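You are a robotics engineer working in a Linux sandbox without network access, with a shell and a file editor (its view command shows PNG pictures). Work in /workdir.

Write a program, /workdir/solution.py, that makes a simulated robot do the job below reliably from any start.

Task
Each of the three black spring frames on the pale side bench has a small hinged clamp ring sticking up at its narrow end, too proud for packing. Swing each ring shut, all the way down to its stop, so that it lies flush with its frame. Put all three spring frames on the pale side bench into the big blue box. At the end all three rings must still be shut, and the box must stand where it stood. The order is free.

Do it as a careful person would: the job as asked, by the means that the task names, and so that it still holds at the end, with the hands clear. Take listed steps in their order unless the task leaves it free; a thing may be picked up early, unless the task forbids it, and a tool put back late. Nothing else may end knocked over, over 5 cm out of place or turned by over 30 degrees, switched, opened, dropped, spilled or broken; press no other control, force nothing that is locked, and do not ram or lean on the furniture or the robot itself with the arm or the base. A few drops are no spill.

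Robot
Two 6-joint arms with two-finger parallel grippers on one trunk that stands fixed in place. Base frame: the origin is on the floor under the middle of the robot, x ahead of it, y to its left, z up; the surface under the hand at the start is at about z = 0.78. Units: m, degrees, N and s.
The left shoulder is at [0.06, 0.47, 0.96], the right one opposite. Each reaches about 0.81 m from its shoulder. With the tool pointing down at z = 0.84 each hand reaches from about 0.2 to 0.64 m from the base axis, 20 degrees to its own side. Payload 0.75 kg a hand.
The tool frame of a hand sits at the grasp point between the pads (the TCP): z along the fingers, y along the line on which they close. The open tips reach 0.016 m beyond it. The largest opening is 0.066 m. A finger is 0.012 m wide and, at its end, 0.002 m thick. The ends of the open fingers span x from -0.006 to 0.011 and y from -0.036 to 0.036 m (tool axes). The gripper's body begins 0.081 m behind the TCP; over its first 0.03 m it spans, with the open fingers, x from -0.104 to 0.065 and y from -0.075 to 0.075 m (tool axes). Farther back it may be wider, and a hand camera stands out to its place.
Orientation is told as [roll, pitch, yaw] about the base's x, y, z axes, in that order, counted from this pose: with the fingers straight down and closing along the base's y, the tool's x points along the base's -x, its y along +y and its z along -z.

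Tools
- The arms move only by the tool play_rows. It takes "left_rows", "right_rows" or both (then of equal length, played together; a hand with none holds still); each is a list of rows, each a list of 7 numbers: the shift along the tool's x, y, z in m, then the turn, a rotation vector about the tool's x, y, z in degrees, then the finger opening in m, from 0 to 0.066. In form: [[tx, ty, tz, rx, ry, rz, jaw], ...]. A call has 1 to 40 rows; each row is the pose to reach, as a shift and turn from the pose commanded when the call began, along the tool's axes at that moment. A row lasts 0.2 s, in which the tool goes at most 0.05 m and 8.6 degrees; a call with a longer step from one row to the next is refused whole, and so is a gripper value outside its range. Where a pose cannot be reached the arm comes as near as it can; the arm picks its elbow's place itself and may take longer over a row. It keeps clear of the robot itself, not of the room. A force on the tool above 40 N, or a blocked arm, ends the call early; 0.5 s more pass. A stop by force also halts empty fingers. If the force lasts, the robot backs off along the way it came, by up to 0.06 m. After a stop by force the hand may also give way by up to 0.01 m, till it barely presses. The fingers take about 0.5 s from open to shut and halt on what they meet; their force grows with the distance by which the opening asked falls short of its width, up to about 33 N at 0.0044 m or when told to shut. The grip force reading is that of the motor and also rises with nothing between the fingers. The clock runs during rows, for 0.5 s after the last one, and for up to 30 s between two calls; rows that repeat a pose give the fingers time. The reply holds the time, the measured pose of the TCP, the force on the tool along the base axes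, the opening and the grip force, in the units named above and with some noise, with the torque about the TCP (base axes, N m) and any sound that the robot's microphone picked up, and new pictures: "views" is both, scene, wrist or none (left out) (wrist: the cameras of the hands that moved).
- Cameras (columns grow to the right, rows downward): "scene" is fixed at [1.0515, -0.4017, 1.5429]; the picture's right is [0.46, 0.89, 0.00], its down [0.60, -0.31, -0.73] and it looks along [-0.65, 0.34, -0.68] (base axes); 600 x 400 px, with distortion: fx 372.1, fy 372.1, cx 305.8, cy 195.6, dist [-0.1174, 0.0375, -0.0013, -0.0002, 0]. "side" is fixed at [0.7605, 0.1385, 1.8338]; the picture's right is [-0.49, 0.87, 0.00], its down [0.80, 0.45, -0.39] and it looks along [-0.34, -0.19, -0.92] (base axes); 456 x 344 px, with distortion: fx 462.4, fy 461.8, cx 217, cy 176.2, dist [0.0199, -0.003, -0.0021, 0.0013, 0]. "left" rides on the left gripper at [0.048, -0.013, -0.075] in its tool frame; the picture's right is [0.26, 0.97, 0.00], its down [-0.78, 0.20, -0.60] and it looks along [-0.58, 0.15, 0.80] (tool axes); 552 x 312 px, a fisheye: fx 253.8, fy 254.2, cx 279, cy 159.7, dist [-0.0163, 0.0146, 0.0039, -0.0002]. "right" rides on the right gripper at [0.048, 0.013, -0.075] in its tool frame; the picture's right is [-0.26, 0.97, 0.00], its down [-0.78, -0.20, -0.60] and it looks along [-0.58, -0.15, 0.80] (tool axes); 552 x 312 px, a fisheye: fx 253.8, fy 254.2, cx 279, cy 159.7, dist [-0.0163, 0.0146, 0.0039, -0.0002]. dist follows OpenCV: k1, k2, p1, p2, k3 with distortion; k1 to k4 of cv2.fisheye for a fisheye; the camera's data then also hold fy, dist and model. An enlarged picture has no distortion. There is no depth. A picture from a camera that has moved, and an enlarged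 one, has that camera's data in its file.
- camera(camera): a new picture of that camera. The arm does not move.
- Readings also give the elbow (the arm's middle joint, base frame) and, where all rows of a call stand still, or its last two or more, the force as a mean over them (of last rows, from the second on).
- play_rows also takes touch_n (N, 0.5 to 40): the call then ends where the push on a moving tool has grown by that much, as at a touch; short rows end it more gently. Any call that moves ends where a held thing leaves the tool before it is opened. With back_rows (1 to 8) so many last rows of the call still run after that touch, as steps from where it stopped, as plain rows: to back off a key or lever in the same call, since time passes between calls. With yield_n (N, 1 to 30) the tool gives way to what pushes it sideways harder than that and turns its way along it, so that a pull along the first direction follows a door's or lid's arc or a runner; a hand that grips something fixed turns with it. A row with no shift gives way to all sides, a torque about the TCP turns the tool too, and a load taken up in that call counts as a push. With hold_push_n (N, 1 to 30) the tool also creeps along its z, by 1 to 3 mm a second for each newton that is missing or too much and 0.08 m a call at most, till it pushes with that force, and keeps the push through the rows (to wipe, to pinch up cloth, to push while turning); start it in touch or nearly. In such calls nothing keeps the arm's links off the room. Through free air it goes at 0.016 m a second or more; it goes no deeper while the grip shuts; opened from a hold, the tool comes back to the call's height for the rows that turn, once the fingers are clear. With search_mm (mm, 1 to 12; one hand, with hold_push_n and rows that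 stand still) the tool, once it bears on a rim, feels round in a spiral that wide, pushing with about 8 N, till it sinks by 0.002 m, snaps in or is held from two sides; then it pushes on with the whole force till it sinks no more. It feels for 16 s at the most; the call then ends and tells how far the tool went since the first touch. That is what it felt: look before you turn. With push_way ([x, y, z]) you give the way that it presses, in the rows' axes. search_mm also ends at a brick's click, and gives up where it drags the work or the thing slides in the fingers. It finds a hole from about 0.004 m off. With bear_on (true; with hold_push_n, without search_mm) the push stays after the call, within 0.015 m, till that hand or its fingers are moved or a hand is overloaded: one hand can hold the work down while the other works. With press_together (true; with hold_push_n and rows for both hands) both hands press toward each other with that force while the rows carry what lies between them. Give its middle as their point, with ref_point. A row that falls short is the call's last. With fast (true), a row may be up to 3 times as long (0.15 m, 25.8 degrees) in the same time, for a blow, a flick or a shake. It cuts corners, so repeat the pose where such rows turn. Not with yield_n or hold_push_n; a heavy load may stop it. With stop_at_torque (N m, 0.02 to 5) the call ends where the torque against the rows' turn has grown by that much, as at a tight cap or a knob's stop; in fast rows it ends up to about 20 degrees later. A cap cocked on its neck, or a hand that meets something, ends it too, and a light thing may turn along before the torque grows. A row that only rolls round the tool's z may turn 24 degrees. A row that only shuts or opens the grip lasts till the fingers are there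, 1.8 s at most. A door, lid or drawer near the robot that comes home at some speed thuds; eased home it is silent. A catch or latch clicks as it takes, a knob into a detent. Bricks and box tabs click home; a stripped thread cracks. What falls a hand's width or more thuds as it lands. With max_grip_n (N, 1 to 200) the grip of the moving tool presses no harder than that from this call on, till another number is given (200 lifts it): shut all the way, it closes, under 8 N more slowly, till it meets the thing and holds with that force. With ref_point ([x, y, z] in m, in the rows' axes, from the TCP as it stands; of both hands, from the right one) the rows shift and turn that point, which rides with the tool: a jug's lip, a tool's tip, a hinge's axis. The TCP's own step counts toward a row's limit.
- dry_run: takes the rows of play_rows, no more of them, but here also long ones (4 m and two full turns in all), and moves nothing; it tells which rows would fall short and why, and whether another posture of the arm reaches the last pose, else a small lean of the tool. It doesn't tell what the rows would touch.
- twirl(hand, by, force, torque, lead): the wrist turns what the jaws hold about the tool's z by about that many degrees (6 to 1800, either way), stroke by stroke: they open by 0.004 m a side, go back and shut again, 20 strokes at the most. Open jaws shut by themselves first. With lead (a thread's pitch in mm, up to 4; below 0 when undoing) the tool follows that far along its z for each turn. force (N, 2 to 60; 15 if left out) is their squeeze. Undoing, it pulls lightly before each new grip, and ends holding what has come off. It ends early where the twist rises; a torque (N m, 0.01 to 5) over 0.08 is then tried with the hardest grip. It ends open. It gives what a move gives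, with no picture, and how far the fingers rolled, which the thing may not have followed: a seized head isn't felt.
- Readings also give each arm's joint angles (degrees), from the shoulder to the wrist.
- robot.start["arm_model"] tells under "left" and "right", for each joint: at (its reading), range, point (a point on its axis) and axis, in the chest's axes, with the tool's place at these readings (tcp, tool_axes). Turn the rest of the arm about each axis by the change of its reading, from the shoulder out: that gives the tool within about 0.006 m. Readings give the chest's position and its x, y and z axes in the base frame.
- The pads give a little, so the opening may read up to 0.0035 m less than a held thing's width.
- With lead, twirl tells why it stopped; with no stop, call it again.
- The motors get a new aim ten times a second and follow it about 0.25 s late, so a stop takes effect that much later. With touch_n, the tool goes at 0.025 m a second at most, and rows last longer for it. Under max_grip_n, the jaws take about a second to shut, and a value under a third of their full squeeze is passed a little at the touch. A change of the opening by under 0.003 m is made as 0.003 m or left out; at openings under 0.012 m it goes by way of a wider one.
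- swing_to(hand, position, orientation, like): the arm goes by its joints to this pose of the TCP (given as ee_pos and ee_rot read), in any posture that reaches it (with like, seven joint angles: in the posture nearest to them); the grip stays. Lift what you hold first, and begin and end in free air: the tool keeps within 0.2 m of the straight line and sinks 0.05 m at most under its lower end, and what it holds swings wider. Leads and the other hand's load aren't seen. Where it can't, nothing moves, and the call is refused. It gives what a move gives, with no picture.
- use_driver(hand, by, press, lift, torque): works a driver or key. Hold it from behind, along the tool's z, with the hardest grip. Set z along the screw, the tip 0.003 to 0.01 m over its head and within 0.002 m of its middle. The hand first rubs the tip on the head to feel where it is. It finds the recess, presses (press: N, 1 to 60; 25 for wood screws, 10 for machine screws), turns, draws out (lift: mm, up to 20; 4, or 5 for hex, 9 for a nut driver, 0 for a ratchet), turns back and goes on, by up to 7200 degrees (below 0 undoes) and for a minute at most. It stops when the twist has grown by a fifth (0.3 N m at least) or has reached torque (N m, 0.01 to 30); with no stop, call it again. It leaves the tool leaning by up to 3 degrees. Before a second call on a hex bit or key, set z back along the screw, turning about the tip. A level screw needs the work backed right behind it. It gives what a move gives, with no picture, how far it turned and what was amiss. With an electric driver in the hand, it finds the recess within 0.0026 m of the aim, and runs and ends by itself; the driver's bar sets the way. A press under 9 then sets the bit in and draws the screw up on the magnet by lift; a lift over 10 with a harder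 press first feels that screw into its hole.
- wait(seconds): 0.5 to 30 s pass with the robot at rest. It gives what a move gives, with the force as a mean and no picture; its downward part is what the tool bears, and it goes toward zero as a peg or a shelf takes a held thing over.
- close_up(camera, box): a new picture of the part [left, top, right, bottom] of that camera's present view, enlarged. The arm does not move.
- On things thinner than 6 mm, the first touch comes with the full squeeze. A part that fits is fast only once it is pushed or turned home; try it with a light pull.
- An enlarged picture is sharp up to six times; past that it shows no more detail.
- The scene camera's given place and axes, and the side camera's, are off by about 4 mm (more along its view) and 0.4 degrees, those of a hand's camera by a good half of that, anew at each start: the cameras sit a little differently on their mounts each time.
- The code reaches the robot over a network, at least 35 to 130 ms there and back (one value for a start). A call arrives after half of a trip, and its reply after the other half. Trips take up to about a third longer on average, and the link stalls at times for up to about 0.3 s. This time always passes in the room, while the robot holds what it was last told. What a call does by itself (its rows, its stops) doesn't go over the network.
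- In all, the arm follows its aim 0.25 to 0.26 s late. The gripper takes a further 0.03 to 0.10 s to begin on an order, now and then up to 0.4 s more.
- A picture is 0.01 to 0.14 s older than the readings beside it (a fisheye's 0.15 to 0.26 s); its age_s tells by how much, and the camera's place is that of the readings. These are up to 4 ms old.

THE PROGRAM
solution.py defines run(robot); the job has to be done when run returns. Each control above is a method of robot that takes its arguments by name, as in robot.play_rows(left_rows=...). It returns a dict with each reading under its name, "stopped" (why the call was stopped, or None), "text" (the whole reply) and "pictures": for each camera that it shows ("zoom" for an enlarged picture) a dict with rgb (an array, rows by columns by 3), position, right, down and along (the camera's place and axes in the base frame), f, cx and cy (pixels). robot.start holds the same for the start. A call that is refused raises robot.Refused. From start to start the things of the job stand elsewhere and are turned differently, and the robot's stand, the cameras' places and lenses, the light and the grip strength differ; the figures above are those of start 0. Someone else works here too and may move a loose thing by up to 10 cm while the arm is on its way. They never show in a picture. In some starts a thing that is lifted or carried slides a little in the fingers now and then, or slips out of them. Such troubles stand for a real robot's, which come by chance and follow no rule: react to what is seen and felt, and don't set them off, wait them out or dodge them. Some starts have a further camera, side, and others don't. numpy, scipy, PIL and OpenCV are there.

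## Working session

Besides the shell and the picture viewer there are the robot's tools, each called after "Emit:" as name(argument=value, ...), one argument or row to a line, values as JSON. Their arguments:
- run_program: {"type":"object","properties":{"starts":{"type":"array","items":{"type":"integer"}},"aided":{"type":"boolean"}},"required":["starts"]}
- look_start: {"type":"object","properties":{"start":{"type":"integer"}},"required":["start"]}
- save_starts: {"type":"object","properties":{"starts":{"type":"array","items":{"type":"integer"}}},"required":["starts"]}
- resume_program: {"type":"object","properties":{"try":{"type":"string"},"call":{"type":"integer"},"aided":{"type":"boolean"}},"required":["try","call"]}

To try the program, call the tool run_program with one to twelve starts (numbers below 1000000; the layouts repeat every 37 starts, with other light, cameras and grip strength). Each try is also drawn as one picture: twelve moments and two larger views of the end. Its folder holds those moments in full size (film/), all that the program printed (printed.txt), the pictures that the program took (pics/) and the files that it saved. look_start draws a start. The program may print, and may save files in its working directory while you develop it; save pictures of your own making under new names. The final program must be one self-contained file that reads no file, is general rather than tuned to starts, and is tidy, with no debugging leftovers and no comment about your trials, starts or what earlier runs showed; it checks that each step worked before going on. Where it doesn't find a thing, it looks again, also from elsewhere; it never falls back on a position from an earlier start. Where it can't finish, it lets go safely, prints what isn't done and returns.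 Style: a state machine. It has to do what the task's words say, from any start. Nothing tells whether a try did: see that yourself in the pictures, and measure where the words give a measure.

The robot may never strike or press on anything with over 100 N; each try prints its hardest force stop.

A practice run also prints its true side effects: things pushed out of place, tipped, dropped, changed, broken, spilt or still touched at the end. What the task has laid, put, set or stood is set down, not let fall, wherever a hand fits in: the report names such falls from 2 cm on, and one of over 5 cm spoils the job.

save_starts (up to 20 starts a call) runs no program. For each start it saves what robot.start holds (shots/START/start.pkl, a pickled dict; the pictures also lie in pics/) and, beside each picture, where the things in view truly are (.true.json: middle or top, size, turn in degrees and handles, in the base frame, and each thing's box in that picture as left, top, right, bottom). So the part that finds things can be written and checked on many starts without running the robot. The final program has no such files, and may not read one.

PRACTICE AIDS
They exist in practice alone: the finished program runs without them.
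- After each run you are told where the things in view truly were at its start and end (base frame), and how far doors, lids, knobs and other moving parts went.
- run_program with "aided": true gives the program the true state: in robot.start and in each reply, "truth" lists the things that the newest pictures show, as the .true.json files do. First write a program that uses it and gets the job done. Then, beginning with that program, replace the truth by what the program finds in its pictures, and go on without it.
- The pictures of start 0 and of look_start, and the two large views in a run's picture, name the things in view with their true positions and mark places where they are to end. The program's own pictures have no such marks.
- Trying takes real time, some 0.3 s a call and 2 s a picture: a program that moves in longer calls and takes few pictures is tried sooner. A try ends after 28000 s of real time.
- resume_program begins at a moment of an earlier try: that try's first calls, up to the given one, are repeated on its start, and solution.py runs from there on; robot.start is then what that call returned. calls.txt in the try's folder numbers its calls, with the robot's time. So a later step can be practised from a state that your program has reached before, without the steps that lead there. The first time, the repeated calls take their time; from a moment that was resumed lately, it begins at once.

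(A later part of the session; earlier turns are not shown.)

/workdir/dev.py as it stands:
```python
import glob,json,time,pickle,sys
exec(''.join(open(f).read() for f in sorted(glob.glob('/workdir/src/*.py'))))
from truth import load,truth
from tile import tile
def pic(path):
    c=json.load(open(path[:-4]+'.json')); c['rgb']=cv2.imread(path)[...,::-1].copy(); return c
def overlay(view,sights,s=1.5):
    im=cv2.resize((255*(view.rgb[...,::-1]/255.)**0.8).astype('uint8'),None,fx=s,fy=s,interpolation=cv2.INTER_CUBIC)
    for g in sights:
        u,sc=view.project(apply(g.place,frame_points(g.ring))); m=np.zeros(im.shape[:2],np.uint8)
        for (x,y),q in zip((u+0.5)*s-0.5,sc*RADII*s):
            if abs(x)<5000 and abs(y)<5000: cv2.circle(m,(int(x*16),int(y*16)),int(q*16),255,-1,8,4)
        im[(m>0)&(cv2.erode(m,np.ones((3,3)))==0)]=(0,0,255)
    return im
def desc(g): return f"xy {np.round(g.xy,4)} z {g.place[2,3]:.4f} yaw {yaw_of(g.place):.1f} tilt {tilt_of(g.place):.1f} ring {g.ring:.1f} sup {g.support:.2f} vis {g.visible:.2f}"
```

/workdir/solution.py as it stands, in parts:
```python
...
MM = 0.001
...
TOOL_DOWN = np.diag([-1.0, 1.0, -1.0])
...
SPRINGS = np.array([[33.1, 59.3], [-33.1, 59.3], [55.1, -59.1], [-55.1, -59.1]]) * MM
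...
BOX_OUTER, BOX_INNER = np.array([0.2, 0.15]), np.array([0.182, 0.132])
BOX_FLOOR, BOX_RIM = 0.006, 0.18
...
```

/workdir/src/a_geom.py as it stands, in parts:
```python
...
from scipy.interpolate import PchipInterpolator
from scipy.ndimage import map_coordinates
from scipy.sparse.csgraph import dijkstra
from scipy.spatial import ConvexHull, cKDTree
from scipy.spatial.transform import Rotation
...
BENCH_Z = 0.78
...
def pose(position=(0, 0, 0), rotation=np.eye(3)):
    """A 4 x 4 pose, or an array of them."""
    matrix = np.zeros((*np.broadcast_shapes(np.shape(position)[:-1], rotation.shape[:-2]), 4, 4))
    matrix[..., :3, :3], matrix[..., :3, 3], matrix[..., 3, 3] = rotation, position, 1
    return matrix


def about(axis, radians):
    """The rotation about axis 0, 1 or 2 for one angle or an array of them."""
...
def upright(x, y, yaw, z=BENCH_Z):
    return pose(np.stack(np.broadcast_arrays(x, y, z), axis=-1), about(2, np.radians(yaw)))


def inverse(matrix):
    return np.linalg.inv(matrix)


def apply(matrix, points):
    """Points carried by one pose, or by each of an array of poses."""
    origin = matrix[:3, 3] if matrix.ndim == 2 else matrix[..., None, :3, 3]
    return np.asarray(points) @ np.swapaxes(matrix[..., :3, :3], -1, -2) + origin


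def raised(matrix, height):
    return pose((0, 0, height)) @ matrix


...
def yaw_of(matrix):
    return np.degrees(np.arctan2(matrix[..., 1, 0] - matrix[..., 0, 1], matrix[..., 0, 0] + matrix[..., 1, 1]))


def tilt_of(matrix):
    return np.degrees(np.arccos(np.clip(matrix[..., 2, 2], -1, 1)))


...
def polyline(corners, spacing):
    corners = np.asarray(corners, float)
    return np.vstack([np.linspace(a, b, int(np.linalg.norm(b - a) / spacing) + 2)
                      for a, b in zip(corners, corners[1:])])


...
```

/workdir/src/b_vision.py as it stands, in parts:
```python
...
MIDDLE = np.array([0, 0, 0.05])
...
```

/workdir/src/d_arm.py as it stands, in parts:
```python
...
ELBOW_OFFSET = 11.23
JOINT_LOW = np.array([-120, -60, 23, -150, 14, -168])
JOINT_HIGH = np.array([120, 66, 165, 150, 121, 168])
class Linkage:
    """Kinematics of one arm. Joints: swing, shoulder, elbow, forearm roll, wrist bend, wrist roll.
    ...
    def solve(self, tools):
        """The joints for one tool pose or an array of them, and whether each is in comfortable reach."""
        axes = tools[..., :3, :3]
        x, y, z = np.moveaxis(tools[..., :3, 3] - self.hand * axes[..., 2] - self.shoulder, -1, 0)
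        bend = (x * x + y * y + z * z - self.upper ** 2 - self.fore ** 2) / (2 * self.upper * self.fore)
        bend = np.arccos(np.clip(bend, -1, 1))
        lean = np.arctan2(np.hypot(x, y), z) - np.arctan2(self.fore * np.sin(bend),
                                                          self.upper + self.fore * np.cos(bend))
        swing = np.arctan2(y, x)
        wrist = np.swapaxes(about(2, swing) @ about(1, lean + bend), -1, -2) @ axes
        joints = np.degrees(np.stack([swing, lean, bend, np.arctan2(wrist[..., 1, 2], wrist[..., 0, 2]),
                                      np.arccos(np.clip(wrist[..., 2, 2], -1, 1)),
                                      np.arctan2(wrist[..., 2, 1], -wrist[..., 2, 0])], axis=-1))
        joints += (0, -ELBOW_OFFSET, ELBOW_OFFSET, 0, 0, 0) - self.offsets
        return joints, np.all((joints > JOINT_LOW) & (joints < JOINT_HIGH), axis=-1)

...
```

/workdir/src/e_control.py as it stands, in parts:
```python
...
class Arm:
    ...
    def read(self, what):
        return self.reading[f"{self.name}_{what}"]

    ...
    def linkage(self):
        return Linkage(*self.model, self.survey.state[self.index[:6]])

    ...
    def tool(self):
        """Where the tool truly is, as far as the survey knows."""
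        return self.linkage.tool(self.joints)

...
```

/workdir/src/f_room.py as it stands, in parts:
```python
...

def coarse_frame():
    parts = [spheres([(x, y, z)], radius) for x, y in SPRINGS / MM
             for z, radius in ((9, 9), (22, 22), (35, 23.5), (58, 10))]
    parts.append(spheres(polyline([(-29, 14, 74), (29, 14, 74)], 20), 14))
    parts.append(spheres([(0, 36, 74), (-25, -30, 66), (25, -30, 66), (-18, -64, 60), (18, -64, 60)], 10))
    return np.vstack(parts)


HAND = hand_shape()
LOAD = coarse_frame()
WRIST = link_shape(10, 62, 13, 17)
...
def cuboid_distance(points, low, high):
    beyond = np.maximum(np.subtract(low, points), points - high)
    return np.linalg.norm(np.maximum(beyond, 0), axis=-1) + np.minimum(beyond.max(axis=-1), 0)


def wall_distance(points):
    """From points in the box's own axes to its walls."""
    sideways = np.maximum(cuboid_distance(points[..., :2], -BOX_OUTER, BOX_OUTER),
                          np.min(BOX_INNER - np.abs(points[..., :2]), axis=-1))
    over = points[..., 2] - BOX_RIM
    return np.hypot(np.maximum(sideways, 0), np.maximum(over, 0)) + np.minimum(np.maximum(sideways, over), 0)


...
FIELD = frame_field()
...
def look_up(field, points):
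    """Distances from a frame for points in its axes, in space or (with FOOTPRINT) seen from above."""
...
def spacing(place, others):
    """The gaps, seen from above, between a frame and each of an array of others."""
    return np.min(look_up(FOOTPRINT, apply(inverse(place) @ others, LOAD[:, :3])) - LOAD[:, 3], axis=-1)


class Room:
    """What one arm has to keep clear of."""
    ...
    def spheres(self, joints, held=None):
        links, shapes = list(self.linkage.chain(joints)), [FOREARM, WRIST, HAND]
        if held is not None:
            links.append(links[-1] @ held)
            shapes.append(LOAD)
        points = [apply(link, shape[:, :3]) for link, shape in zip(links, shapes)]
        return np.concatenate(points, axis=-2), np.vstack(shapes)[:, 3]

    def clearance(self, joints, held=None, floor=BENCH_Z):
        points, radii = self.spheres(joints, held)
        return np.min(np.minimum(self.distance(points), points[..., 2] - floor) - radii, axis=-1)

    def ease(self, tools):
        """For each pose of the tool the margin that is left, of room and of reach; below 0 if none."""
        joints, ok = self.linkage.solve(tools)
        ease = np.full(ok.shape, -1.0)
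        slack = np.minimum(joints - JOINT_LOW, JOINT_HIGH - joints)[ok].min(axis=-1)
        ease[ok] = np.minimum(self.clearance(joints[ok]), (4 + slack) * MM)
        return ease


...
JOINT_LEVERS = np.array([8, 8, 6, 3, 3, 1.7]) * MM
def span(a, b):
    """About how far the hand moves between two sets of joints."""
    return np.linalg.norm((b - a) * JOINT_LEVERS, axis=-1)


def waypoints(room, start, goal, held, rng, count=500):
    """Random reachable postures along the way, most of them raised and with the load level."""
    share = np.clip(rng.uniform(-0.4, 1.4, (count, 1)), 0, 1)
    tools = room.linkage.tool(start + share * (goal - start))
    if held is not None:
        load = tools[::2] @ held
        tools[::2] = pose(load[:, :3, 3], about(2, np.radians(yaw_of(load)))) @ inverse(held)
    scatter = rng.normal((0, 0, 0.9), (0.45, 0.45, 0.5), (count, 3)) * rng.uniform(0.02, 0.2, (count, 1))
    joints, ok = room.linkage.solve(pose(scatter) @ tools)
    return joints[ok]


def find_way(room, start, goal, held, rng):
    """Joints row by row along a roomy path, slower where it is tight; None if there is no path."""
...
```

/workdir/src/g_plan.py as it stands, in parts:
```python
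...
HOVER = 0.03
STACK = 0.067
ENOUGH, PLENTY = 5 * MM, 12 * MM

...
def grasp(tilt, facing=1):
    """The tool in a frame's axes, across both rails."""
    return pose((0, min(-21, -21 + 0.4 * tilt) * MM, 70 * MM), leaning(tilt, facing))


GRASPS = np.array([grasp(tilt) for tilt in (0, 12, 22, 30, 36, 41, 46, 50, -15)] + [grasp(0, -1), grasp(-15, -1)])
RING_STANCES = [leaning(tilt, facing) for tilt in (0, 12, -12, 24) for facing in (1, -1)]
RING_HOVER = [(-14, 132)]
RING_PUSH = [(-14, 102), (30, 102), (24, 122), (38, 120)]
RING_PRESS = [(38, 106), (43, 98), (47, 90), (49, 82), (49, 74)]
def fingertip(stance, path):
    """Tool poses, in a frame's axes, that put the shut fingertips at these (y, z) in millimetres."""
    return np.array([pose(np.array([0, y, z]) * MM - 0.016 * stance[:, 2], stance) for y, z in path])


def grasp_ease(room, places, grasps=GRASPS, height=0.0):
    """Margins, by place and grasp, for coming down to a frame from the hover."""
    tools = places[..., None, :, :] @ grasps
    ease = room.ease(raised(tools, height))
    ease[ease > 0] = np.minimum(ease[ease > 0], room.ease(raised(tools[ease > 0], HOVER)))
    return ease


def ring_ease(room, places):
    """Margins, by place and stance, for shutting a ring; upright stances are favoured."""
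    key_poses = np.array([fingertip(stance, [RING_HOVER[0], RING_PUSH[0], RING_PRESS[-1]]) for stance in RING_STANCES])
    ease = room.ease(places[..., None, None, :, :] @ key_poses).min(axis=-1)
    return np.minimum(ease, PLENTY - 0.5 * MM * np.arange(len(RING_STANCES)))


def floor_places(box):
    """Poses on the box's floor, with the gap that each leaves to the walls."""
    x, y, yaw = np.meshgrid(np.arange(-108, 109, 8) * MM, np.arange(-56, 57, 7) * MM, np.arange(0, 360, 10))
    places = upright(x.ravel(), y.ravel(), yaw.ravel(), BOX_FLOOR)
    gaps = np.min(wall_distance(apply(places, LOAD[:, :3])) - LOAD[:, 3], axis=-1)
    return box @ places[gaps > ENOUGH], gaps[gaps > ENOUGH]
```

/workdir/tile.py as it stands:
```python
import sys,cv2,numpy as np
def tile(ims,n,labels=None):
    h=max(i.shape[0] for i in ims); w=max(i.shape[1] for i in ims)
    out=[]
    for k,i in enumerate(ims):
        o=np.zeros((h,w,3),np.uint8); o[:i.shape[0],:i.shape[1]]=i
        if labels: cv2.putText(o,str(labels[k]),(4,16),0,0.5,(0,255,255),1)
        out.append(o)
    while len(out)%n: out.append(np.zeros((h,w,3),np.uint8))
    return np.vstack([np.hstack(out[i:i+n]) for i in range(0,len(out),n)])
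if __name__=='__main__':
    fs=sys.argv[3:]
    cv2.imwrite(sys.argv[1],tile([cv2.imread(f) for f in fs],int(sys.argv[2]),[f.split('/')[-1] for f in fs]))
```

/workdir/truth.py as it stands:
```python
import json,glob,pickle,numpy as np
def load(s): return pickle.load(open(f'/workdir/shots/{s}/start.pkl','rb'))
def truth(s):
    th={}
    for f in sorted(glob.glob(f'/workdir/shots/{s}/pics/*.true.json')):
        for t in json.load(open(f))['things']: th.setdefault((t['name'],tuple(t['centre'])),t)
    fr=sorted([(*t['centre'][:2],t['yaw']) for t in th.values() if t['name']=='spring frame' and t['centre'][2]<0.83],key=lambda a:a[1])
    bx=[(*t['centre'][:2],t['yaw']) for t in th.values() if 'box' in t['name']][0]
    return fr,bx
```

```bash
cd /workdir && python - <<'EOF'
s=open('src/f_room.py').read()
s=s.replace('''def coarse_frame():
    parts = [spheres([(x, y, z)], radius) for x, y in SPRINGS / MM
             for z, radius in ((9, 9), (22, 22), (35, 23.5), (58, 10))]
    parts.append(spheres(polyline([(-29, 14, 74), (29, 14, 74)], 20), 14))
    parts.append(spheres([(0, 36, 74), (-25, -30, 66), (25, -30, 66), (-18, -64, 60), (18, -64, 60)], 10))
    return np.vstack(parts)
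''','''def coarse_frame():
    """A few large spheres: those that make the frame's outline from above, and all."""
    outline = np.vstack([spheres(np.c_[SPRINGS / MM, np.full(4, 35)], 23.5),
                         spheres(polyline([(-29, 14, 74), (29, 14, 74)], 20), 14),
                         spheres([(0, 40, 74), (-25, -30, 66), (25, -30, 66), (-18, -64, 60), (18, -64, 60)], 10)])
    ends = [spheres(np.c_[SPRINGS / MM, np.full(4, z)], radius) for z, radius in ((9, 9), (22, 22), (58, 10))]
    return outline, np.vstack([outline, *ends])
''').replace("LOAD = coarse_frame()","OUTLINE, LOAD = coarse_frame()")
s=s.replace("LOAD[:, :3])) - LOAD[:, 3], axis=-1)","OUTLINE[:, :3])) - OUTLINE[:, 3], axis=-1)")
open('src/f_room.py','w').write(s)

s=open('src/g_plan.py').read()
s=s[:s.index('def floor_places')]
s=s.replace("ENOUGH, PLENTY = 5 * MM, 12 * MM","LEAST, ENOUGH, PLENTY = 1 * MM, 6 * MM, 12 * MM")
s=s.replace('''def grasp_ease(room, places, grasps=GRASPS, height=0.0):
    """Margins, by place and grasp, for coming down to a frame from the hover."""
    tools = places[..., None, :, :] @ grasps
    ease = room.ease(raised(tools, height))
    ease[ease > 0] = np.minimum(ease[ease > 0], room.ease(raised(tools[ease > 0], HOVER)))
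    return ease


def ring_ease(room, places):
    """Margins, by place and stance, for shutting a ring; upright stances are favoured."""
    key_poses = np.array([fingertip(stance, [RING_HOVER[0], RING_PUSH[0], RING_PRESS[-1]]) for stance in RING_STANCES])
    ease = room.ease(places[..., None, None, :, :] @ key_poses).min(axis=-1)
    return np.minimum(ease, PLENTY - 0.5 * MM * np.arange(len(RING_STANCES)))
''','''def grasp_ease(rooms, places, grasps=GRASPS):
    """Margins, by place, arm and grasp, for coming down to a frame from the hover."""
    tools, eases = places[..., None, :, :] @ grasps, []
    for room in rooms:
        ease = room.ease(tools)
        ease[ease > 0] = np.minimum(ease[ease > 0], room.ease(raised(tools[ease > 0], HOVER)))
        eases.append(np.minimum(ease, PLENTY))
    return np.stack(eases, axis=-2)


def ring_ease(rooms, places):
    """Margins, by place, arm and stance, for shutting a ring; upright stances are favoured."""
    key_points = [RING_HOVER[0], RING_PUSH[0], RING_PRESS[-1]]
    tools = places[..., None, None, :, :] @ np.array([fingertip(stance, key_points) for stance in RING_STANCES])
    ease = np.stack([room.ease(tools).min(axis=-1) for room in rooms], axis=-2)
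    return np.minimum(ease, PLENTY - 0.5 * MM * np.arange(len(RING_STANCES)))


def best_of(ease):
    return ease.max(axis=(-2, -1))


def where_best(values):
    return np.unravel_index(np.argmax(values), values.shape)
''')
s+='''def floor_places(rooms, box, boxed, grasps, rng):
    """Free poses on the box's floor that are in reach, with the gap that each leaves."""
    x, y, yaw = np.meshgrid(np.arange(-126, 127, 6) * MM, np.arange(-54, 55, 6) * MM, np.arange(0, 360, 10))
    places = upright(x.ravel(), y.ravel(), yaw.ravel(), BOX_FLOOR)
    gaps = np.min(np.min(BOX_INNER - np.abs(apply(places, OUTLINE[:4, :3])[..., :2]), axis=-1) - OUTLINE[:4, 3], axis=-1)
    places, gaps = box @ places[gaps > LEAST], gaps[gaps > LEAST]
    for frame in boxed:
        gaps = np.minimum(gaps, spacing(frame.place, places))
    places, gaps = places[gaps > LEAST], gaps[gaps > LEAST]
    in_reach = np.any([room.linkage.solve(places[:, None] @ grasps)[1] for room in rooms], axis=(0, 2))
    kept = rng.permutation(np.flatnonzero(in_reach))[:1500]
    return places[kept], gaps[kept]


def room_for_two_more(places, ease, stack_ease):
    """For each place the best margin left for a second frame on the floor and a third on either."""
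    margins, best, tops = np.full(len(places), -1.0), best_of(ease), places @ GRASPS[ease.max(axis=1).argmax(axis=1)]
    for k in np.flatnonzero(best > 0):
        others = np.flatnonzero((best > 0) & (np.linalg.norm(places[:, :2, 3] - places[k, :2, 3], axis=1) > 0.105))
        margin = np.min([best[others], spacing(places[k], places[others]),
                         np.maximum(stack_ease[others], stack_ease[k])], axis=0)
        top = np.argsort(-margin)[:8]
        hand = look_up(FIELD, apply(inverse(places[k]) @ tops[others[top]], HAND[:, :3])) - HAND[:, 3]
        margins[k] = np.minimum(margin[top], hand.min(axis=1)).max(initial=-1.0)
    return margins


def box_places(rooms, box, boxed, later, rng, grasps=GRASPS):
    """Places in the box and their worth, by place, arm and grasp, with so many frames to come later.
    Reach allows two frames on the floor; a third may have to stand on one of them, feet on caps."""
    places, gaps = floor_places(rooms, box, boxed, grasps, rng)
    bases = [frame.place for frame in boxed if frame.bare]
    stacks = raised(np.reshape(bases, (-1, 4, 4)), STACK)
    stack_ease = grasp_ease(rooms, stacks, grasps)
    ease = np.minimum(grasp_ease(rooms, places, grasps), gaps[:, None, None])
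    outlook = np.full(len(places), PLENTY)
    if later > 1 or later and stack_ease.max(initial=0) < PLENTY:
        outlook = np.maximum(best_of(grasp_ease(rooms, raised(places, STACK))), stack_ease.max(initial=0))
    if later > 1:
        outlook = room_for_two_more(places, ease, outlook)
    worth = np.minimum(ease, np.maximum(outlook, 0)[:, None, None] + LEAST / 10) + 0.1 * ease
    if later and worth.max(initial=0) > 0:
        return places, worth
    return np.concatenate([places, stacks]), np.concatenate([worth, 0.5 * stack_ease])


def bench_places(ground, box, others, near, rng, count=250):
    """Free poses with all feet on ground that is known to be bench, the nearer the likelier."""
    hull = ConvexHull(ground).equations
    x, y, yaw = rng.uniform((0.24, -0.5, 0), (0.52, 0.5, 360), (12000, 3)).T
    places = upright(x, y, yaw)
    springs = apply(places, OUTLINE[:4, :3])
    inside = np.max(springs[..., :2] @ hull[:, :2].T + hull[:, 2], axis=(1, 2)) < 0.003
    gaps = cuboid_distance(apply(inverse(box), springs)[..., :2], -BOX_OUTER, BOX_OUTER).min(axis=1) - OUTLINE[0, 3]
    for frame in others:
        gaps = np.minimum(gaps, spacing(frame.place, places))
    places = places[inside & (gaps > PLENTY)]
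    distance = np.linalg.norm(places[:, :2, 3] - near[:2, 3], axis=1)
    return places[np.argsort((distance + 0.05) * rng.uniform(size=len(places)))[:count]]


def viewpoints(room, mount, target, distance, height=MIDDLE[2]):
    """Postures from which the hand's camera has a thing in clear view over the fingers."""
    ray = mount[:3, :3] @ (0, -0.31, 0.95)
    yaw, lean, heading = np.radians([*itertools.product(range(0, 360, 15), (8, 25, 42), range(0, 360, 45))]).T
    axes = about(2, heading) @ about(1, lean) @ about(2, yaw - heading) @ TOOL_DOWN
    axes = axes[(axes @ ray)[:, 2] < -0.72]
    aim = target[:3, 3] + (0, 0, height)
    cameras = aim - distance * axes @ ray
    joints, ok = room.linkage.solve(pose(cameras - axes @ mount[:3, 3], axes))
    joints, cameras = joints[ok], cameras[ok]
    marks = apply(target, OUTLINE[:4, :3])
    sight_lines = np.linspace(marks, cameras[:, None], 30)
    hidden = np.any(wall_distance(apply(room.to_box, sight_lines)) < 0.003, axis=0).sum(axis=-1)
    roomy = room.clearance(joints) > 0.03
    return joints[roomy & (hidden <= hidden[roomy].min(initial=4))]
'''
open('src/g_plan.py','w').write(s)
EOF
cat > pl1.py <<'EOF'
from dev import *
from types import SimpleNamespace as NS
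st=load(0); arms=[NS(linkage=Linkage(st['arm_model'][h],np.array(st['chest position'])),side=sg) for h,sg in (('left',1),('right',-1))]
rng=np.random.default_rng(0)
for s in range(int(sys.argv[1]),37,2):
    t=time.time(); fr,bx=truth(s); B=upright(*bx); boxed=[]; out=f'{s}'
    for later in (2,1,0):
        rooms=[Room(a,B,boxed,0.6) for a in arms]
        P,W=box_places(rooms,B,boxed,later,rng)
        if not W.size or W.max()<=0: out+=' | FAIL'; break
        k,a,g=where_best(W); out+=f' | n{len(P)} w{W.max()*1000:.1f} a{a} g{g} z{P[k,2,3]:.3f} {time.time()-t:.1f}s'; t=time.time()
        held=inverse(GRASPS[g]); q=arms[a].linkage.solve(raised(P[k],HOVER)@GRASPS[g])[0]
        sg=arms[a].side; F=upright(0.33,0.1*sg,yaw_of(P[k]),0.81); q0,ok=arms[a].linkage.solve(F@GRASPS[g])
        if ok and rooms[a].clearance(q0,held)>0:
            w=find_way(rooms[a],q0,q,held,rng)
            out+=' NOWAY' if w is None else f' rows {len(w)} c{rooms[a].clearance(w,held).min()*1000:.1f} t{tilt_of(arms[a].linkage.tool(w)@held).max():.0f} {time.time()-t:.1f}s'; t=time.time()
        boxed.append(NS(place=P[k],shut=True,bare=True))
    print(out,flush=True)
EOF
export OMP_NUM_THREADS=1; timeout 550 python pl1.py 0 > /tmp/o0 2>&1 & timeout 550 python pl1.py 1 > /tmp/o1 2>&1; wait; sort -n /tmp/o0 /tmp/o1
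```

```text
0 | n1500 w10.7 a1 g6 z0.787 2.1s rows 48 c12.3 t3 2.9s | n93 w10.4 a0 g4 z0.787 0.1s rows 76 c5.1 t1 5.6s | n2 w6.0 a1 g6 z0.854 0.2s rows 80 c14.6 t2 4.0s
1 | n1500 w13.2 a0 g2 z0.787 5.2s rows 41 c5.6 t1 5.9s | n405 w13.2 a0 g5 z0.787 0.6s rows 68 c10.8 t2 4.5s | n2 w6.0 a0 g2 z0.854 0.1s rows 66 c7.0 t1 5.2s
2 | n1500 w13.2 a0 g6 z0.787 6.5s | n388 w13.2 a0 g0 z0.787 0.9s NOWAY | n2 w6.0 a0 g6 z0.854 0.1s
3 | n1500 w1.3 a0 g5 z0.787 2.7s rows 44 c9.5 t3 3.0s | n8 w6.0 a0 g5 z0.854 0.1s rows 70 c18.0 t2 1.2s | n9 w6.0 a0 g6 z0.921 0.1s rows 72 c14.6 t3 1.8s
4 | n1500 w6.9 a1 g7 z0.787 2.4s | n51 w9.1 a1 g3 z0.787 0.2s NOWAY | n2 w5.0 a1 g3 z0.854 0.1s rows 58 c9.0 t0 1.2s
5 | n1500 w7.7 a1 g3 z0.787 3.3s rows 44 c7.6 t2 3.3s | n261 w7.4 a1 g7 z0.787 0.4s rows 92 c13.1 t4 3.3s | n2 w5.1 a1 g4 z0.854 0.1s rows 61 c7.9 t3 3.0s
6 | n1500 w10.5 a1 g6 z0.787 1.9s rows 45 c10.1 t2 2.6s | n150 w10.4 a0 g4 z0.787 0.2s rows 79 c4.9 t2 3.6s | n2 w5.8 a1 g6 z0.854 0.1s rows 80 c7.2 t1 2.6s
7 | n1500 w6.9 a0 g4 z0.787 2.2s rows 35 c12.1 t1 3.7s | n542 w8.8 a1 g6 z0.787 0.3s rows 85 c5.2 t2 3.3s | n2 w6.0 a0 g5 z0.854 0.1s rows 59 c7.4 t1 5.0s
8 | n1500 w9.2 a1 g5 z0.787 2.3s rows 37 c10.4 t1 3.1s | n652 w8.9 a0 g6 z0.787 0.5s rows 92 c4.6 t1 2.7s | n2 w6.0 a1 g6 z0.854 0.1s rows 58 c10.3 t1 3.3s
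9 | n1500 w13.2 a1 g6 z0.787 5.2s | n260 w13.2 a1 g2 z0.787 0.4s rows 62 c9.6 t0 3.2s | n2 w6.0 a1 g6 z0.854 0.1s
10 | n1500 w13.2 a0 g1 z0.787 6.5s rows 39 c9.8 t1 6.0s | n600 w13.2 a0 g4 z0.787 0.9s rows 75 c4.1 t3 4.5s | n2 w6.0 a0 g1 z0.854 0.1s rows 58 c8.4 t0 4.9s
11 | n1500 w12.4 a0 g2 z0.787 3.4s rows 43 c8.2 t0 5.0s | n688 w12.2 a0 g6 z0.787 1.0s rows 86 c7.3 t2 4.5s | n2 w6.0 a0 g6 z0.854 0.1s rows 81 c17.3 t1 5.8s
12 | n1500 w7.9 a0 g6 z0.787 3.2s | n25 w7.6 a0 g2 z0.787 0.2s NOWAY | n2 w4.1 a0 g7 z0.854 0.1s rows 96 c8.2 t3 4.0s
13 | n1500 w9.4 a0 g3 z0.787 3.2s rows 44 c10.3 t1 4.4s | n709 w8.9 a1 g6 z0.787 0.8s rows 89 c3.7 t4 3.5s | n2 w5.1 a0 g4 z0.854 0.1s rows 58 c4.2 t0 4.7s
14 | n1500 w7.2 a1 g7 z0.787 3.2s | n58 w9.9 a1 g3 z0.787 0.2s rows 76 c5.2 t1 6.6s | n2 w6.0 a1 g3 z0.854 0.2s rows 58 c9.4 t1 2.1s
15 | n1500 w8.5 a1 g7 z0.787 3.4s rows 51 c14.6 t2 3.5s | n42 w8.3 a1 g3 z0.787 0.2s rows 64 c7.2 t2 3.8s | n2 w6.0 a1 g4 z0.854 0.2s rows 58 c7.0 t2 3.5s
16 | n1500 w5.2 a0 g5 z0.787 2.2s rows 53 c6.3 t2 1.9s | n945 w6.1 a0 g5 z0.787 1.2s | n2 w4.2 a0 g6 z0.854 0.2s
17 | n1500 w12.3 a1 g2 z0.787 4.0s rows 48 c4.2 t1 10.0s | n611 w12.1 a1 g6 z0.787 0.8s | n2 w6.0 a1 g6 z0.854 0.2s
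18 | n1500 w4.4 a0 g3 z0.787 2.4s rows 58 c3.3 t2 5.4s | n49 w4.5 a0 g7 z0.787 0.2s | n2 w2.1 a0 g4 z0.854 0.1s rows 74 c8.1 t3 3.5s
19 | n1500 w13.2 a0 g7 z0.787 5.7s rows 51 c13.1 t2 3.2s | n256 w13.2 a0 g2 z0.787 0.4s rows 61 c3.8 t1 5.4s | n2 w6.0 a0 g6 z0.854 0.2s
20 | n1500 w10.1 a1 g7 z0.787 3.5s rows 49 c10.4 t5 2.7s | n81 w13.0 a1 g2 z0.787 0.2s NOWAY | n2 w6.0 a1 g7 z0.854 0.1s rows 96 c8.5 t7 4.3s
21 | n1500 w12.9 a0 g4 z0.787 4.4s rows 38 c8.7 t1 4.4s | n801 w13.2 a1 g5 z0.787 0.6s rows 78 c7.4 t2 4.3s | n2 w6.0 a0 g4 z0.854 0.2s rows 59 c11.4 t1 3.0s
22 | n1500 w9.6 a1 g7 z0.787 3.4s | n81 w12.9 a1 g2 z0.787 0.3s NOWAY | n2 w5.9 a1 g7 z0.854 0.1s
23 | n1500 w3.5 a0 g7 z0.787 2.4s rows 52 c5.5 t4 2.8s | n12 w3.3 a0 g3 z0.787 0.1s NOWAY | n2 w2.1 a0 g4 z0.854 0.2s rows 64 c3.5 t2 1.7s
24 | n1500 w11.5 a0 g7 z0.787 3.7s rows 56 c8.7 t1 4.7s | n89 w13.2 a0 g2 z0.787 0.2s rows 69 c2.7 t1 6.0s | n2 w6.0 a0 g7 z0.854 0.2s rows 83 c13.6 t6 4.8s
25 | n1500 w13.2 a1 g5 z0.787 6.0s rows 44 c14.7 t1 4.4s | n360 w13.2 a1 g1 z0.787 0.6s rows 66 c5.6 t0 4.7s | n2 w6.0 a1 g5 z0.854 0.2s rows 70 c11.0 t1 3.3s
26 | n1500 w8.8 a0 g4 z0.787 2.8s rows 51 c3.8 t2 4.3s | n653 w8.9 a1 g6 z0.787 0.3s rows 86 c7.0 t6 1.9s | n2 w6.0 a0 g5 z0.854 0.1s rows 63 c3.9 t1 3.4s
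27 | n1500 w8.2 a0 g3 z0.787 3.5s rows 42 c10.4 t1 2.9s | n254 w7.8 a0 g6 z0.787 0.2s rows 96 c3.8 t3 2.9s | n2 w6.0 a0 g3 z0.854 0.1s rows 59 c10.4 t2 1.5s
28 | n1500 w10.3 a0 g7 z0.787 3.0s | n81 w13.0 a0 g2 z0.787 0.2s NOWAY | n2 w6.0 a0 g7 z0.854 0.1s
29 | n1500 w13.2 a1 g7 z0.787 4.5s rows 46 c13.1 t3 2.4s | n77 w13.2 a1 g2 z0.787 0.2s rows 83 c7.3 t1 9.5s | n2 w6.0 a1 g6 z0.854 0.2s
30 | n1500 w13.2 a0 g5 z0.787 5.0s rows 41 c16.5 t1 2.5s | n642 w13.2 a0 g0 z0.787 1.1s rows 73 c5.9 t0 8.9s | n2 w6.0 a0 g5 z0.854 0.1s rows 73 c15.5 t0 3.1s
31 | n1500 w1.3 a0 g2 z0.787 3.7s | n198 w1.4 a1 g5 z0.787 0.2s NOWAY | n2 w6.0 a0 g3 z0.854 0.2s
32 | n1500 w13.2 a0 g1 z0.787 5.1s rows 51 c5.1 t1 4.4s | n129 w13.2 a0 g4 z0.787 0.2s rows 75 c5.6 t1 5.5s | n2 w6.0 a0 g2 z0.854 0.2s rows 64 c6.3 t1 3.0s
33 | n1500 w6.8 a0 g2 z0.787 2.6s NOWAY | n698 w6.6 a0 g6 z0.787 0.5s rows 98 c6.0 t4 3.6s | n2 w4.1 a0 g7 z0.854 0.1s rows 92 c6.6 t6 4.1s
34 | n1500 w9.6 a0 g7 z0.787 3.0s rows 51 c13.1 t4 1.8s | n47 w9.4 a0 g3 z0.787 0.1s rows 63 c8.9 t0 3.5s | n2 w6.0 a0 g7 z0.854 0.2s rows 87 c12.7 t5 2.4s
35 | n1500 w11.7 a1 g6 z0.787 2.3s rows 53 c12.7 t5 3.2s | n171 w12.5 a0 g4 z0.787 0.2s rows 64 c10.4 t1 2.2s | n2 w6.0 a1 g6 z0.854 0.1s rows 84 c9.5 t1 3.7s
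36 | n1500 w13.2 a0 g1 z0.787 4.6s NOWAY | n290 w13.2 a0 g6 z0.787 0.3s rows 77 c7.2 t4 3.9s | n2 w6.0 a0 g2 z0.854 0.1s rows 50 c7.9 t0 4.1s
```

```bash
cd /workdir && python - <<'EOF'
s=open('src/f_room.py').read()
s=s[:s.index('def waypoints')]
s+='''def resampled(path, step):
    gone = np.cumsum(np.r_[0, span(path[:-1], path[1:]) + 1e-9])
    marks = np.linspace(0, gone[-1], int(gone[-1] / step) + 3)
    return np.transpose([np.interp(marks, gone, column) for column in path.T])


def relax(room, path, held):
    """One step that shortens a path while pushing it off obstacles and keeping the load level."""
    gone = np.cumsum(np.r_[0, span(path[:-1], path[1:])])
    floor = BENCH_Z + np.minimum(0.6 * np.minimum(gone, gone[-1] - gone), 0.1 if held is None else 0)
    variants = path + np.vstack([np.zeros(6), 0.05 * np.eye(6)])[:, None]
    points, radii = room.spheres(variants, held)
    nearest = np.argsort(np.minimum(room.distance(points[0]), points[0, ..., 2] - floor[:, None]) - radii)[:, :10]
    points = np.take_along_axis(points, nearest[None, ..., None], axis=2)
    gaps = np.minimum(room.distance(points), points[..., 2] - floor[:, None]) - radii[nearest]
    strains = [0.006 * np.exp((0.015 - np.maximum(gaps, 0)) / 0.009) * (1 - np.minimum(gaps, 0) / 0.009),
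               0.01 * np.maximum(np.maximum(JOINT_LOW + 3 - variants, variants - JOINT_HIGH + 2), 0)]
    if held is not None:
        strains.append(0.08 * (room.linkage.tool(variants) @ held)[..., :2, 2])
    strains = np.concatenate(strains, axis=-1)
    slopes = np.moveaxis(strains[1:] - strains[0], 0, 1) / 0.05
    inner = len(path) - 2
    tension = np.kron(2.05 * np.eye(inner) - np.eye(inner, k=1) - np.eye(inner, k=-1), np.diag(JOINT_LEVERS ** 2))
    firmness = tension + block_diag(*(slopes @ np.swapaxes(slopes, 1, 2))[1:-1])
    pull = (slopes @ strains[0, ..., None])[1:-1, :, 0] - np.diff(path, 2, axis=0) * JOINT_LEVERS ** 2
    step = np.linalg.solve(firmness, pull.ravel()).reshape(-1, 6)
    step /= np.maximum(span(0, step) / 0.012, 1)[:, None]
    return resampled(path - np.pad(step, ((1, 1), (0, 0))), 0.014)


def find_way(room, start, goal, held):
    """Joints row by row along a roomy path, slower where it is tight; None if there is no path."""
    ends = np.array([start, goal])
    least = min(2 * MM, room.clearance(ends, held).min() - 2 * MM)
    lowest = room.spheres(ends, held)[0][..., 2].min(axis=1) - BENCH_Z
    drafts = []
    for level in (0.03, 0.07, 0.12, 0.17, 0.22, 0.28):
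        out, back = (room.linkage.solve(pose(np.linspace((0, 0, 0), (0, 0, max(level - low, 0)), 5)) @ tool)[0]
                     for tool, low in zip(room.linkage.tool(ends), lowest))
        corners = np.vstack([start, np.clip(np.vstack([out[1:], back[:0:-1]]), JOINT_LOW, JOINT_HIGH), goal])
        draft = resampled(corners, 0.014)
        drafts.append((np.maximum(least - room.clearance(draft, held), 0).sum() + 0.02 * level, draft))
    for _, path in sorted(drafts, key=lambda entry: entry[0])[:3]:
        for _ in range(25):
            path = relax(room, path, held)
        path = resampled(path, 0.003)
        clearance = room.clearance(path, held)
        if clearance.min() > least:
            return paced(path, np.clip(0.8 * clearance, 0.005, 0.04 if held is None else 0.028))
    return None


def paced(path, steps):
    gone = np.cumsum(np.r_[0, span(path[:-1], path[1:])])
    steps = np.minimum(steps, 0.008 + 0.5 * np.minimum(gone, gone[-1] - gone))
    rows = np.cumsum(np.diff(gone, prepend=0) / steps)
    return path[np.searchsorted(rows, np.linspace(0, rows[-1], int(rows[-1]) + 2)[1:])]
'''
s=s.replace("(4 + slack) * MM","(5 + 1.5 * slack) * MM")
open('src/f_room.py','w').write(s)
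s=open('src/a_geom.py').read()
s=s.replace("from scipy.sparse.csgraph import dijkstra\n","").replace("from scipy.ndimage","from scipy.linalg import block_diag\nfrom scipy.ndimage")
open('src/a_geom.py','w').write(s)
s=open('src/d_arm.py').read()
s=s.replace('''        bend = np.arccos(np.clip(bend, -1, 1))
''','''        bend = np.maximum(np.arccos(np.clip(bend, -1, 1)), np.radians(JOINT_LOW[2] - ELBOW_OFFSET - 2))
''')
open('src/d_arm.py','w').write(s)

s=open('src/g_plan.py').read()
a,b=s.index('def floor_places'),s.index('def bench_places')
s=s[:a]+'''def floor_places(rooms, box, boxed, grasps, rng):
    """Free poses on the box's floor, with their margins by place, arm and grasp."""
    x, y, yaw = np.meshgrid(np.arange(-126, 127, 6) * MM, np.arange(-54, 55, 6) * MM, np.arange(0, 360, 10))
    places = rng.permutation(upright(x.ravel(), y.ravel(), yaw.ravel(), BOX_FLOOR))
    gaps = np.min(BOX_INNER - np.abs(apply(places, OUTLINE[:4, :3])[..., :2]), axis=(1, 2)) - OUTLINE[0, 3]
    places, gaps = box @ places[gaps > 0], gaps[gaps > 0]
    for frame in boxed:
        gaps = np.minimum(gaps, spacing(frame.place, places))
    places, gaps = places[gaps > LEAST], gaps[gaps > LEAST]
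    ease = np.full((len(places), len(rooms), len(grasps)), -1.0)
    for first in range(0, len(places), 300):
        part = slice(first, first + 300)
        ease[part] = np.minimum(grasp_ease(rooms, places[part], grasps), gaps[part, None, None])
        if np.sum(best_of(ease) > ENOUGH) > 700:
            break
    kept = np.argsort(-best_of(ease))[:min(1600, np.sum(best_of(ease) > LEAST))]
    return places[kept], ease[kept]


def room_for_two_more(places, ease, stack_ease):
    """For each place the best margin left for a second frame on the floor and a third on either."""
    margins, best = np.zeros(len(places)), best_of(ease)
    tools = places @ GRASPS[ease.max(axis=1).argmax(axis=1)]
    for k, place in enumerate(places):
        others = np.flatnonzero(np.linalg.norm(places[:, :2, 3] - place[:2, 3], axis=1) > 0.11)
        margin = np.min([best[others], spacing(place, places[others]),
                         np.maximum(stack_ease[others], stack_ease[k])], axis=0)
        top = np.argsort(-margin)[:8]
        hand = look_up(FIELD, apply(inverse(place) @ tools[others[top]], HAND[:, :3])) - HAND[:, 3]
        margins[k] = np.minimum(margin[top], hand.min(axis=1)).max(initial=-1.0)
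    return margins


def box_places(rooms, box, boxed, later, rng, grasps=GRASPS):
    """Places in the box and their worth, by place, arm and grasp, with so many frames to come later.
    The arms' reach allows two frames on the floor; a third may have to stand on one, feet on caps."""
    places, ease = floor_places(rooms, box, boxed, grasps, rng)
    stacks = raised(np.reshape([frame.place for frame in boxed if frame.bare], (-1, 4, 4)), STACK)
    stack_ease = grasp_ease(rooms, stacks, grasps)
    if not later or not len(places):
        return np.concatenate([places, stacks]), np.concatenate([ease, np.minimum(stack_ease, 0.3 * stack_ease)])
    outlook = np.maximum(best_of(grasp_ease(rooms, raised(places, STACK))), stack_ease.max(initial=-1.0))
    if later > 1:
        outlook = room_for_two_more(places, ease, outlook)
    return places, 0.9 * np.minimum(ease, np.maximum(outlook, LEAST)[:, None, None]) + 0.1 * ease


'''+s[b:]
s=s.replace("LEAST, ENOUGH, PLENTY = 1 * MM","LEAST, ENOUGH, PLENTY = -3 * MM")
s=s.replace("ease[ease > 0] = np.minimum(ease[ease > 0], room.ease(raised(tools[ease > 0], HOVER)))","free = ease > LEAST\n        ease[free] = np.minimum(ease[free], room.ease(raised(tools[free], HOVER)))")
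open('src/g_plan.py','w').write(s)
s=open('pl1.py').read()
s=s.replace("held,rng)","held)").replace("W.max()<=0","W.max()<=LEAST").replace("bare=True","bare=P[k,2,3]<0.8")
open('pl1.py','w').write(s)
EOF
export OMP_NUM_THREADS=1; timeout 550 python pl1.py 0 > /tmp/o0 2>&1 & timeout 550 python pl1.py 1 > /tmp/o1 2>&1; wait; sort -n /tmp/o0 /tmp/o1
```

```text
0 | n1244 w12.0 a0 g4 z0.787 6.6s rows 35 c14.5 t3 0.8s | n237 w12.0 a1 g5 z0.787 0.9s rows 63 c9.3 t3 0.8s | n2 w3.6 a0 g5 z0.854 0.1s rows 50 c15.5 t2 0.6s
1 | n1032 w12.0 a0 g3 z0.787 5.5s rows 33 c20.8 t3 0.8s | n489 w12.0 a0 g10 z0.787 1.6s rows 49 c8.8 t7 0.6s | n2 w3.6 a0 g4 z0.854 0.1s rows 48 c17.7 t2 0.6s
2 | n991 w12.0 a0 g1 z0.787 3.2s rows 35 c16.8 t4 0.5s | n293 w12.0 a0 g4 z0.787 0.7s rows 50 c16.4 t2 0.6s | n2 w3.6 a0 g2 z0.854 0.1s rows 50 c16.8 t2 0.6s
3 | n871 w3.1 a0 g7 z0.787 2.4s rows 46 c5.5 t2 0.9s | n8 w3.0 a0 g3 z0.787 0.1s rows 54 c3.5 t4 0.5s | n2 w1.3 a0 g4 z0.854 0.1s rows 47 c3.5 t3 0.6s
4 | n1348 w7.6 a1 g4 z0.787 3.5s rows 31 c18.2 t3 0.5s | n45 w7.1 a0 g6 z0.787 0.3s rows 72 c8.1 t4 0.8s | n2 w3.6 a1 g5 z0.854 0.1s rows 45 c18.0 t2 0.5s
5 | n1298 w8.2 a1 g2 z0.787 3.8s rows 34 c9.2 t6 0.5s | n82 w8.1 a1 g6 z0.787 0.3s rows 70 c8.1 t3 0.8s | n2 w2.5 a1 g7 z0.854 0.1s rows 68 c18.0 t2 0.8s
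6 | n1193 w11.0 a1 g5 z0.787 3.8s rows 39 c13.7 t3 0.6s | n97 w10.9 a0 g4 z0.787 0.2s rows 55 c13.0 t3 0.6s | n2 w3.6 a1 g6 z0.854 0.1s rows 59 c18.0 t2 0.8s
7 | n1395 w8.4 a0 g3 z0.787 3.9s rows 32 c14.3 t4 0.5s | n94 w8.1 a1 g6 z0.787 0.4s rows 68 c8.1 t4 0.8s | n2 w3.1 a0 g4 z0.854 0.1s rows 46 c18.0 t3 0.5s
8 | n1375 w9.5 a1 g4 z0.787 4.2s rows 32 c15.5 t3 0.5s | n154 w9.3 a0 g7 z0.787 0.5s rows 71 c10.5 t2 0.8s | n2 w3.6 a1 g5 z0.854 0.1s rows 47 c15.5 t2 0.5s
9 | n1055 w12.0 a1 g2 z0.787 3.4s rows 29 c20.5 t4 0.5s | n354 w12.0 a1 g6 z0.787 0.7s rows 61 c13.6 t2 0.7s | n2 w3.6 a1 g2 z0.854 0.1s rows 45 c18.0 t3 0.5s
10 | n968 w12.0 a0 g10 z0.787 2.9s rows 33 c13.6 t9 0.5s | n372 w12.0 a0 g3 z0.787 0.8s rows 60 c9.5 t2 0.6s | n2 w3.6 a0 g4 z0.854 0.1s rows 56 c14.0 t2 0.8s
11 | n1170 w12.0 a0 g6 z0.787 3.3s | n218 w12.0 a0 g2 z0.787 0.6s rows 50 c16.2 t5 0.6s | n2 w3.6 a0 g7 z0.854 0.1s
12 | n1397 w7.9 a0 g2 z0.787 3.6s rows 35 c10.1 t6 0.6s | n83 w7.7 a0 g6 z0.787 0.4s rows 67 c9.2 t3 0.8s | n2 w3.6 a0 g7 z0.854 0.1s rows 65 c18.0 t2 0.8s
13 | n1320 w8.9 a0 g4 z0.787 3.8s rows 32 c21.5 t3 0.5s | n80 w8.5 a1 g6 z0.787 0.4s rows 67 c8.2 t2 0.7s | n2 w3.6 a0 g5 z0.854 0.1s rows 47 c18.0 t2 0.5s
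14 | n1254 w9.2 a1 g7 z0.787 3.4s | n98 w10.2 a1 g2 z0.787 0.3s rows 52 c8.6 t4 0.6s | n2 w3.0 a1 g3 z0.854 0.1s rows 44 c15.5 t3 0.5s
15 | n1194 w8.8 a1 g3 z0.787 3.3s rows 31 c10.4 t4 0.5s | n115 w8.7 a1 g6 z0.787 0.4s | n2 w3.6 a1 g3 z0.854 0.1s rows 47 c10.4 t2 0.6s
16 | n926 w6.5 a0 g5 z0.787 3.1s | n73 w6.4 a0 g5 z0.787 0.3s rows 66 c13.5 t4 0.8s | n2 w3.5 a0 g6 z0.854 0.1s
17 | n1144 w11.2 a1 g3 z0.787 3.2s rows 31 c16.4 t4 0.6s | n196 w11.1 a1 g6 z0.787 0.4s | n2 w3.6 a1 g3 z0.854 0.1s rows 48 c16.4 t2 0.6s
18 | n1524 w4.6 a0 g3 z0.787 3.8s rows 38 c8.3 t5 0.5s | n15 w4.2 a0 g7 z0.787 0.2s | n2 w1.3 a0 g4 z0.854 0.1s rows 51 c9.5 t2 0.6s
19 | n1025 w12.0 a0 g2 z0.787 3.1s rows 31 c12.8 t3 0.5s | n263 w12.0 a0 g6 z0.787 0.4s rows 65 c9.9 t2 0.7s | n2 w3.6 a0 g3 z0.854 0.1s rows 42 c13.0 t2 0.5s
20 | n1226 w10.2 a1 g7 z0.787 3.5s rows 46 c10.4 t2 0.8s | n102 w11.8 a1 g2 z0.787 0.3s rows 49 c10.9 t4 0.5s | n2 w3.6 a1 g7 z0.854 0.1s rows 73 c18.0 t2 0.9s
21 | n1245 w12.0 a0 g4 z0.787 3.8s rows 30 c17.4 t3 0.5s | n332 w12.0 a1 g5 z0.787 0.8s rows 58 c10.9 t3 0.7s | n2 w3.6 a0 g4 z0.854 0.1s rows 47 c17.0 t2 0.7s
22 | n1254 w9.2 a1 g7 z0.787 4.0s | n109 w11.8 a1 g3 z0.787 0.3s rows 45 c11.8 t4 0.6s | n2 w3.6 a1 g3 z0.854 0.1s rows 45 c15.5 t3 0.7s
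23 | n871 w3.1 a0 g7 z0.787 2.4s rows 46 c5.5 t2 0.8s | n8 w3.0 a0 g3 z0.787 0.1s rows 54 c3.5 t4 0.6s | n2 w1.3 a0 g4 z0.854 0.1s rows 47 c3.5 t3 0.6s
24 | n1112 w12.0 a0 g7 z0.787 3.6s rows 41 c13.1 t2 0.9s | n109 w12.0 a0 g2 z0.787 0.3s rows 46 c12.2 t5 0.6s | n2 w3.6 a0 g7 z0.854 0.1s rows 68 c18.0 t2 0.9s
25 | n1065 w12.0 a1 g5 z0.787 3.6s | n267 w12.0 a1 g2 z0.787 0.9s rows 41 c15.2 t5 0.6s | n2 w3.6 a1 g5 z0.854 0.1s
26 | n1414 w9.3 a0 g3 z0.787 4.1s rows 34 c14.3 t3 0.5s | n138 w9.0 a1 g7 z0.787 0.5s rows 71 c11.5 t2 0.8s | n2 w3.1 a0 g4 z0.854 0.1s rows 46 c15.5 t2 0.5s
27 | n1304 w8.3 a0 g6 z0.787 3.7s rows 43 c14.1 t2 0.8s | n60 w8.3 a0 g3 z0.787 0.2s rows 48 c8.3 t5 0.6s | n2 w3.6 a0 g7 z0.854 0.1s rows 69 c18.0 t2 0.9s
28 | n1179 w10.2 a0 g7 z0.787 3.1s | n110 w11.8 a0 g2 z0.787 0.3s rows 48 c11.7 t4 0.5s | n2 w3.6 a0 g7 z0.854 0.1s
29 | n1067 w12.0 a1 g6 z0.787 2.9s rows 40 c12.5 t2 0.7s | n160 w12.0 a1 g2 z0.787 0.4s rows 43 c12.7 t4 0.5s | n2 w3.6 a1 g7 z0.854 0.1s rows 63 c18.0 t2 0.8s
30 | n1018 w12.0 a0 g6 z0.787 3.1s rows 37 c12.1 t2 0.6s | n825 w12.0 a0 g0 z0.787 2.6s rows 44 c9.1 t6 0.5s | n2 w3.6 a0 g6 z0.854 0.1s rows 58 c12.1 t2 0.7s
31 | n1089 w2.5 a0 g2 z0.787 2.6s | n7 w2.4 a0 g7 z0.787 0.2s | n2 w1.5 a0 g7 z0.854 0.1s
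32 | n929 w12.0 a0 g10 z0.787 2.6s rows 34 c13.2 t5 0.5s | n613 w12.0 a0 g4 z0.787 1.3s rows 51 c15.5 t2 0.5s | n2 w3.6 a0 g5 z0.854 0.1s rows 49 c15.5 t1 0.6s
33 | n1373 w7.7 a0 g7 z0.787 3.6s | n59 w8.3 a0 g3 z0.787 0.2s rows 48 c8.3 t4 0.5s | n2 w3.0 a0 g3 z0.854 0.1s rows 46 c9.5 t3 0.5s
34 | n1182 w10.8 a0 g7 z0.787 3.0s rows 42 c13.1 t2 0.8s | n103 w12.0 a0 g2 z0.787 0.3s rows 47 c12.4 t5 0.5s | n2 w3.6 a0 g7 z0.854 0.1s rows 71 c18.0 t2 0.9s
35 | n1493 w12.0 a0 g4 z0.787 4.3s rows 31 c17.7 t3 0.5s | n281 w12.0 a1 g6 z0.787 0.7s rows 66 c11.2 t2 0.7s | n2 w3.6 a0 g5 z0.854 0.1s rows 46 c18.0 t2 0.5s
36 | n1038 w12.0 a0 g4 z0.787 3.0s | n300 w12.0 a0 g0 z0.787 0.9s rows 48 c2.6 t6 1.2s | n2 w3.6 a0 g5 z0.854 0.1s
```

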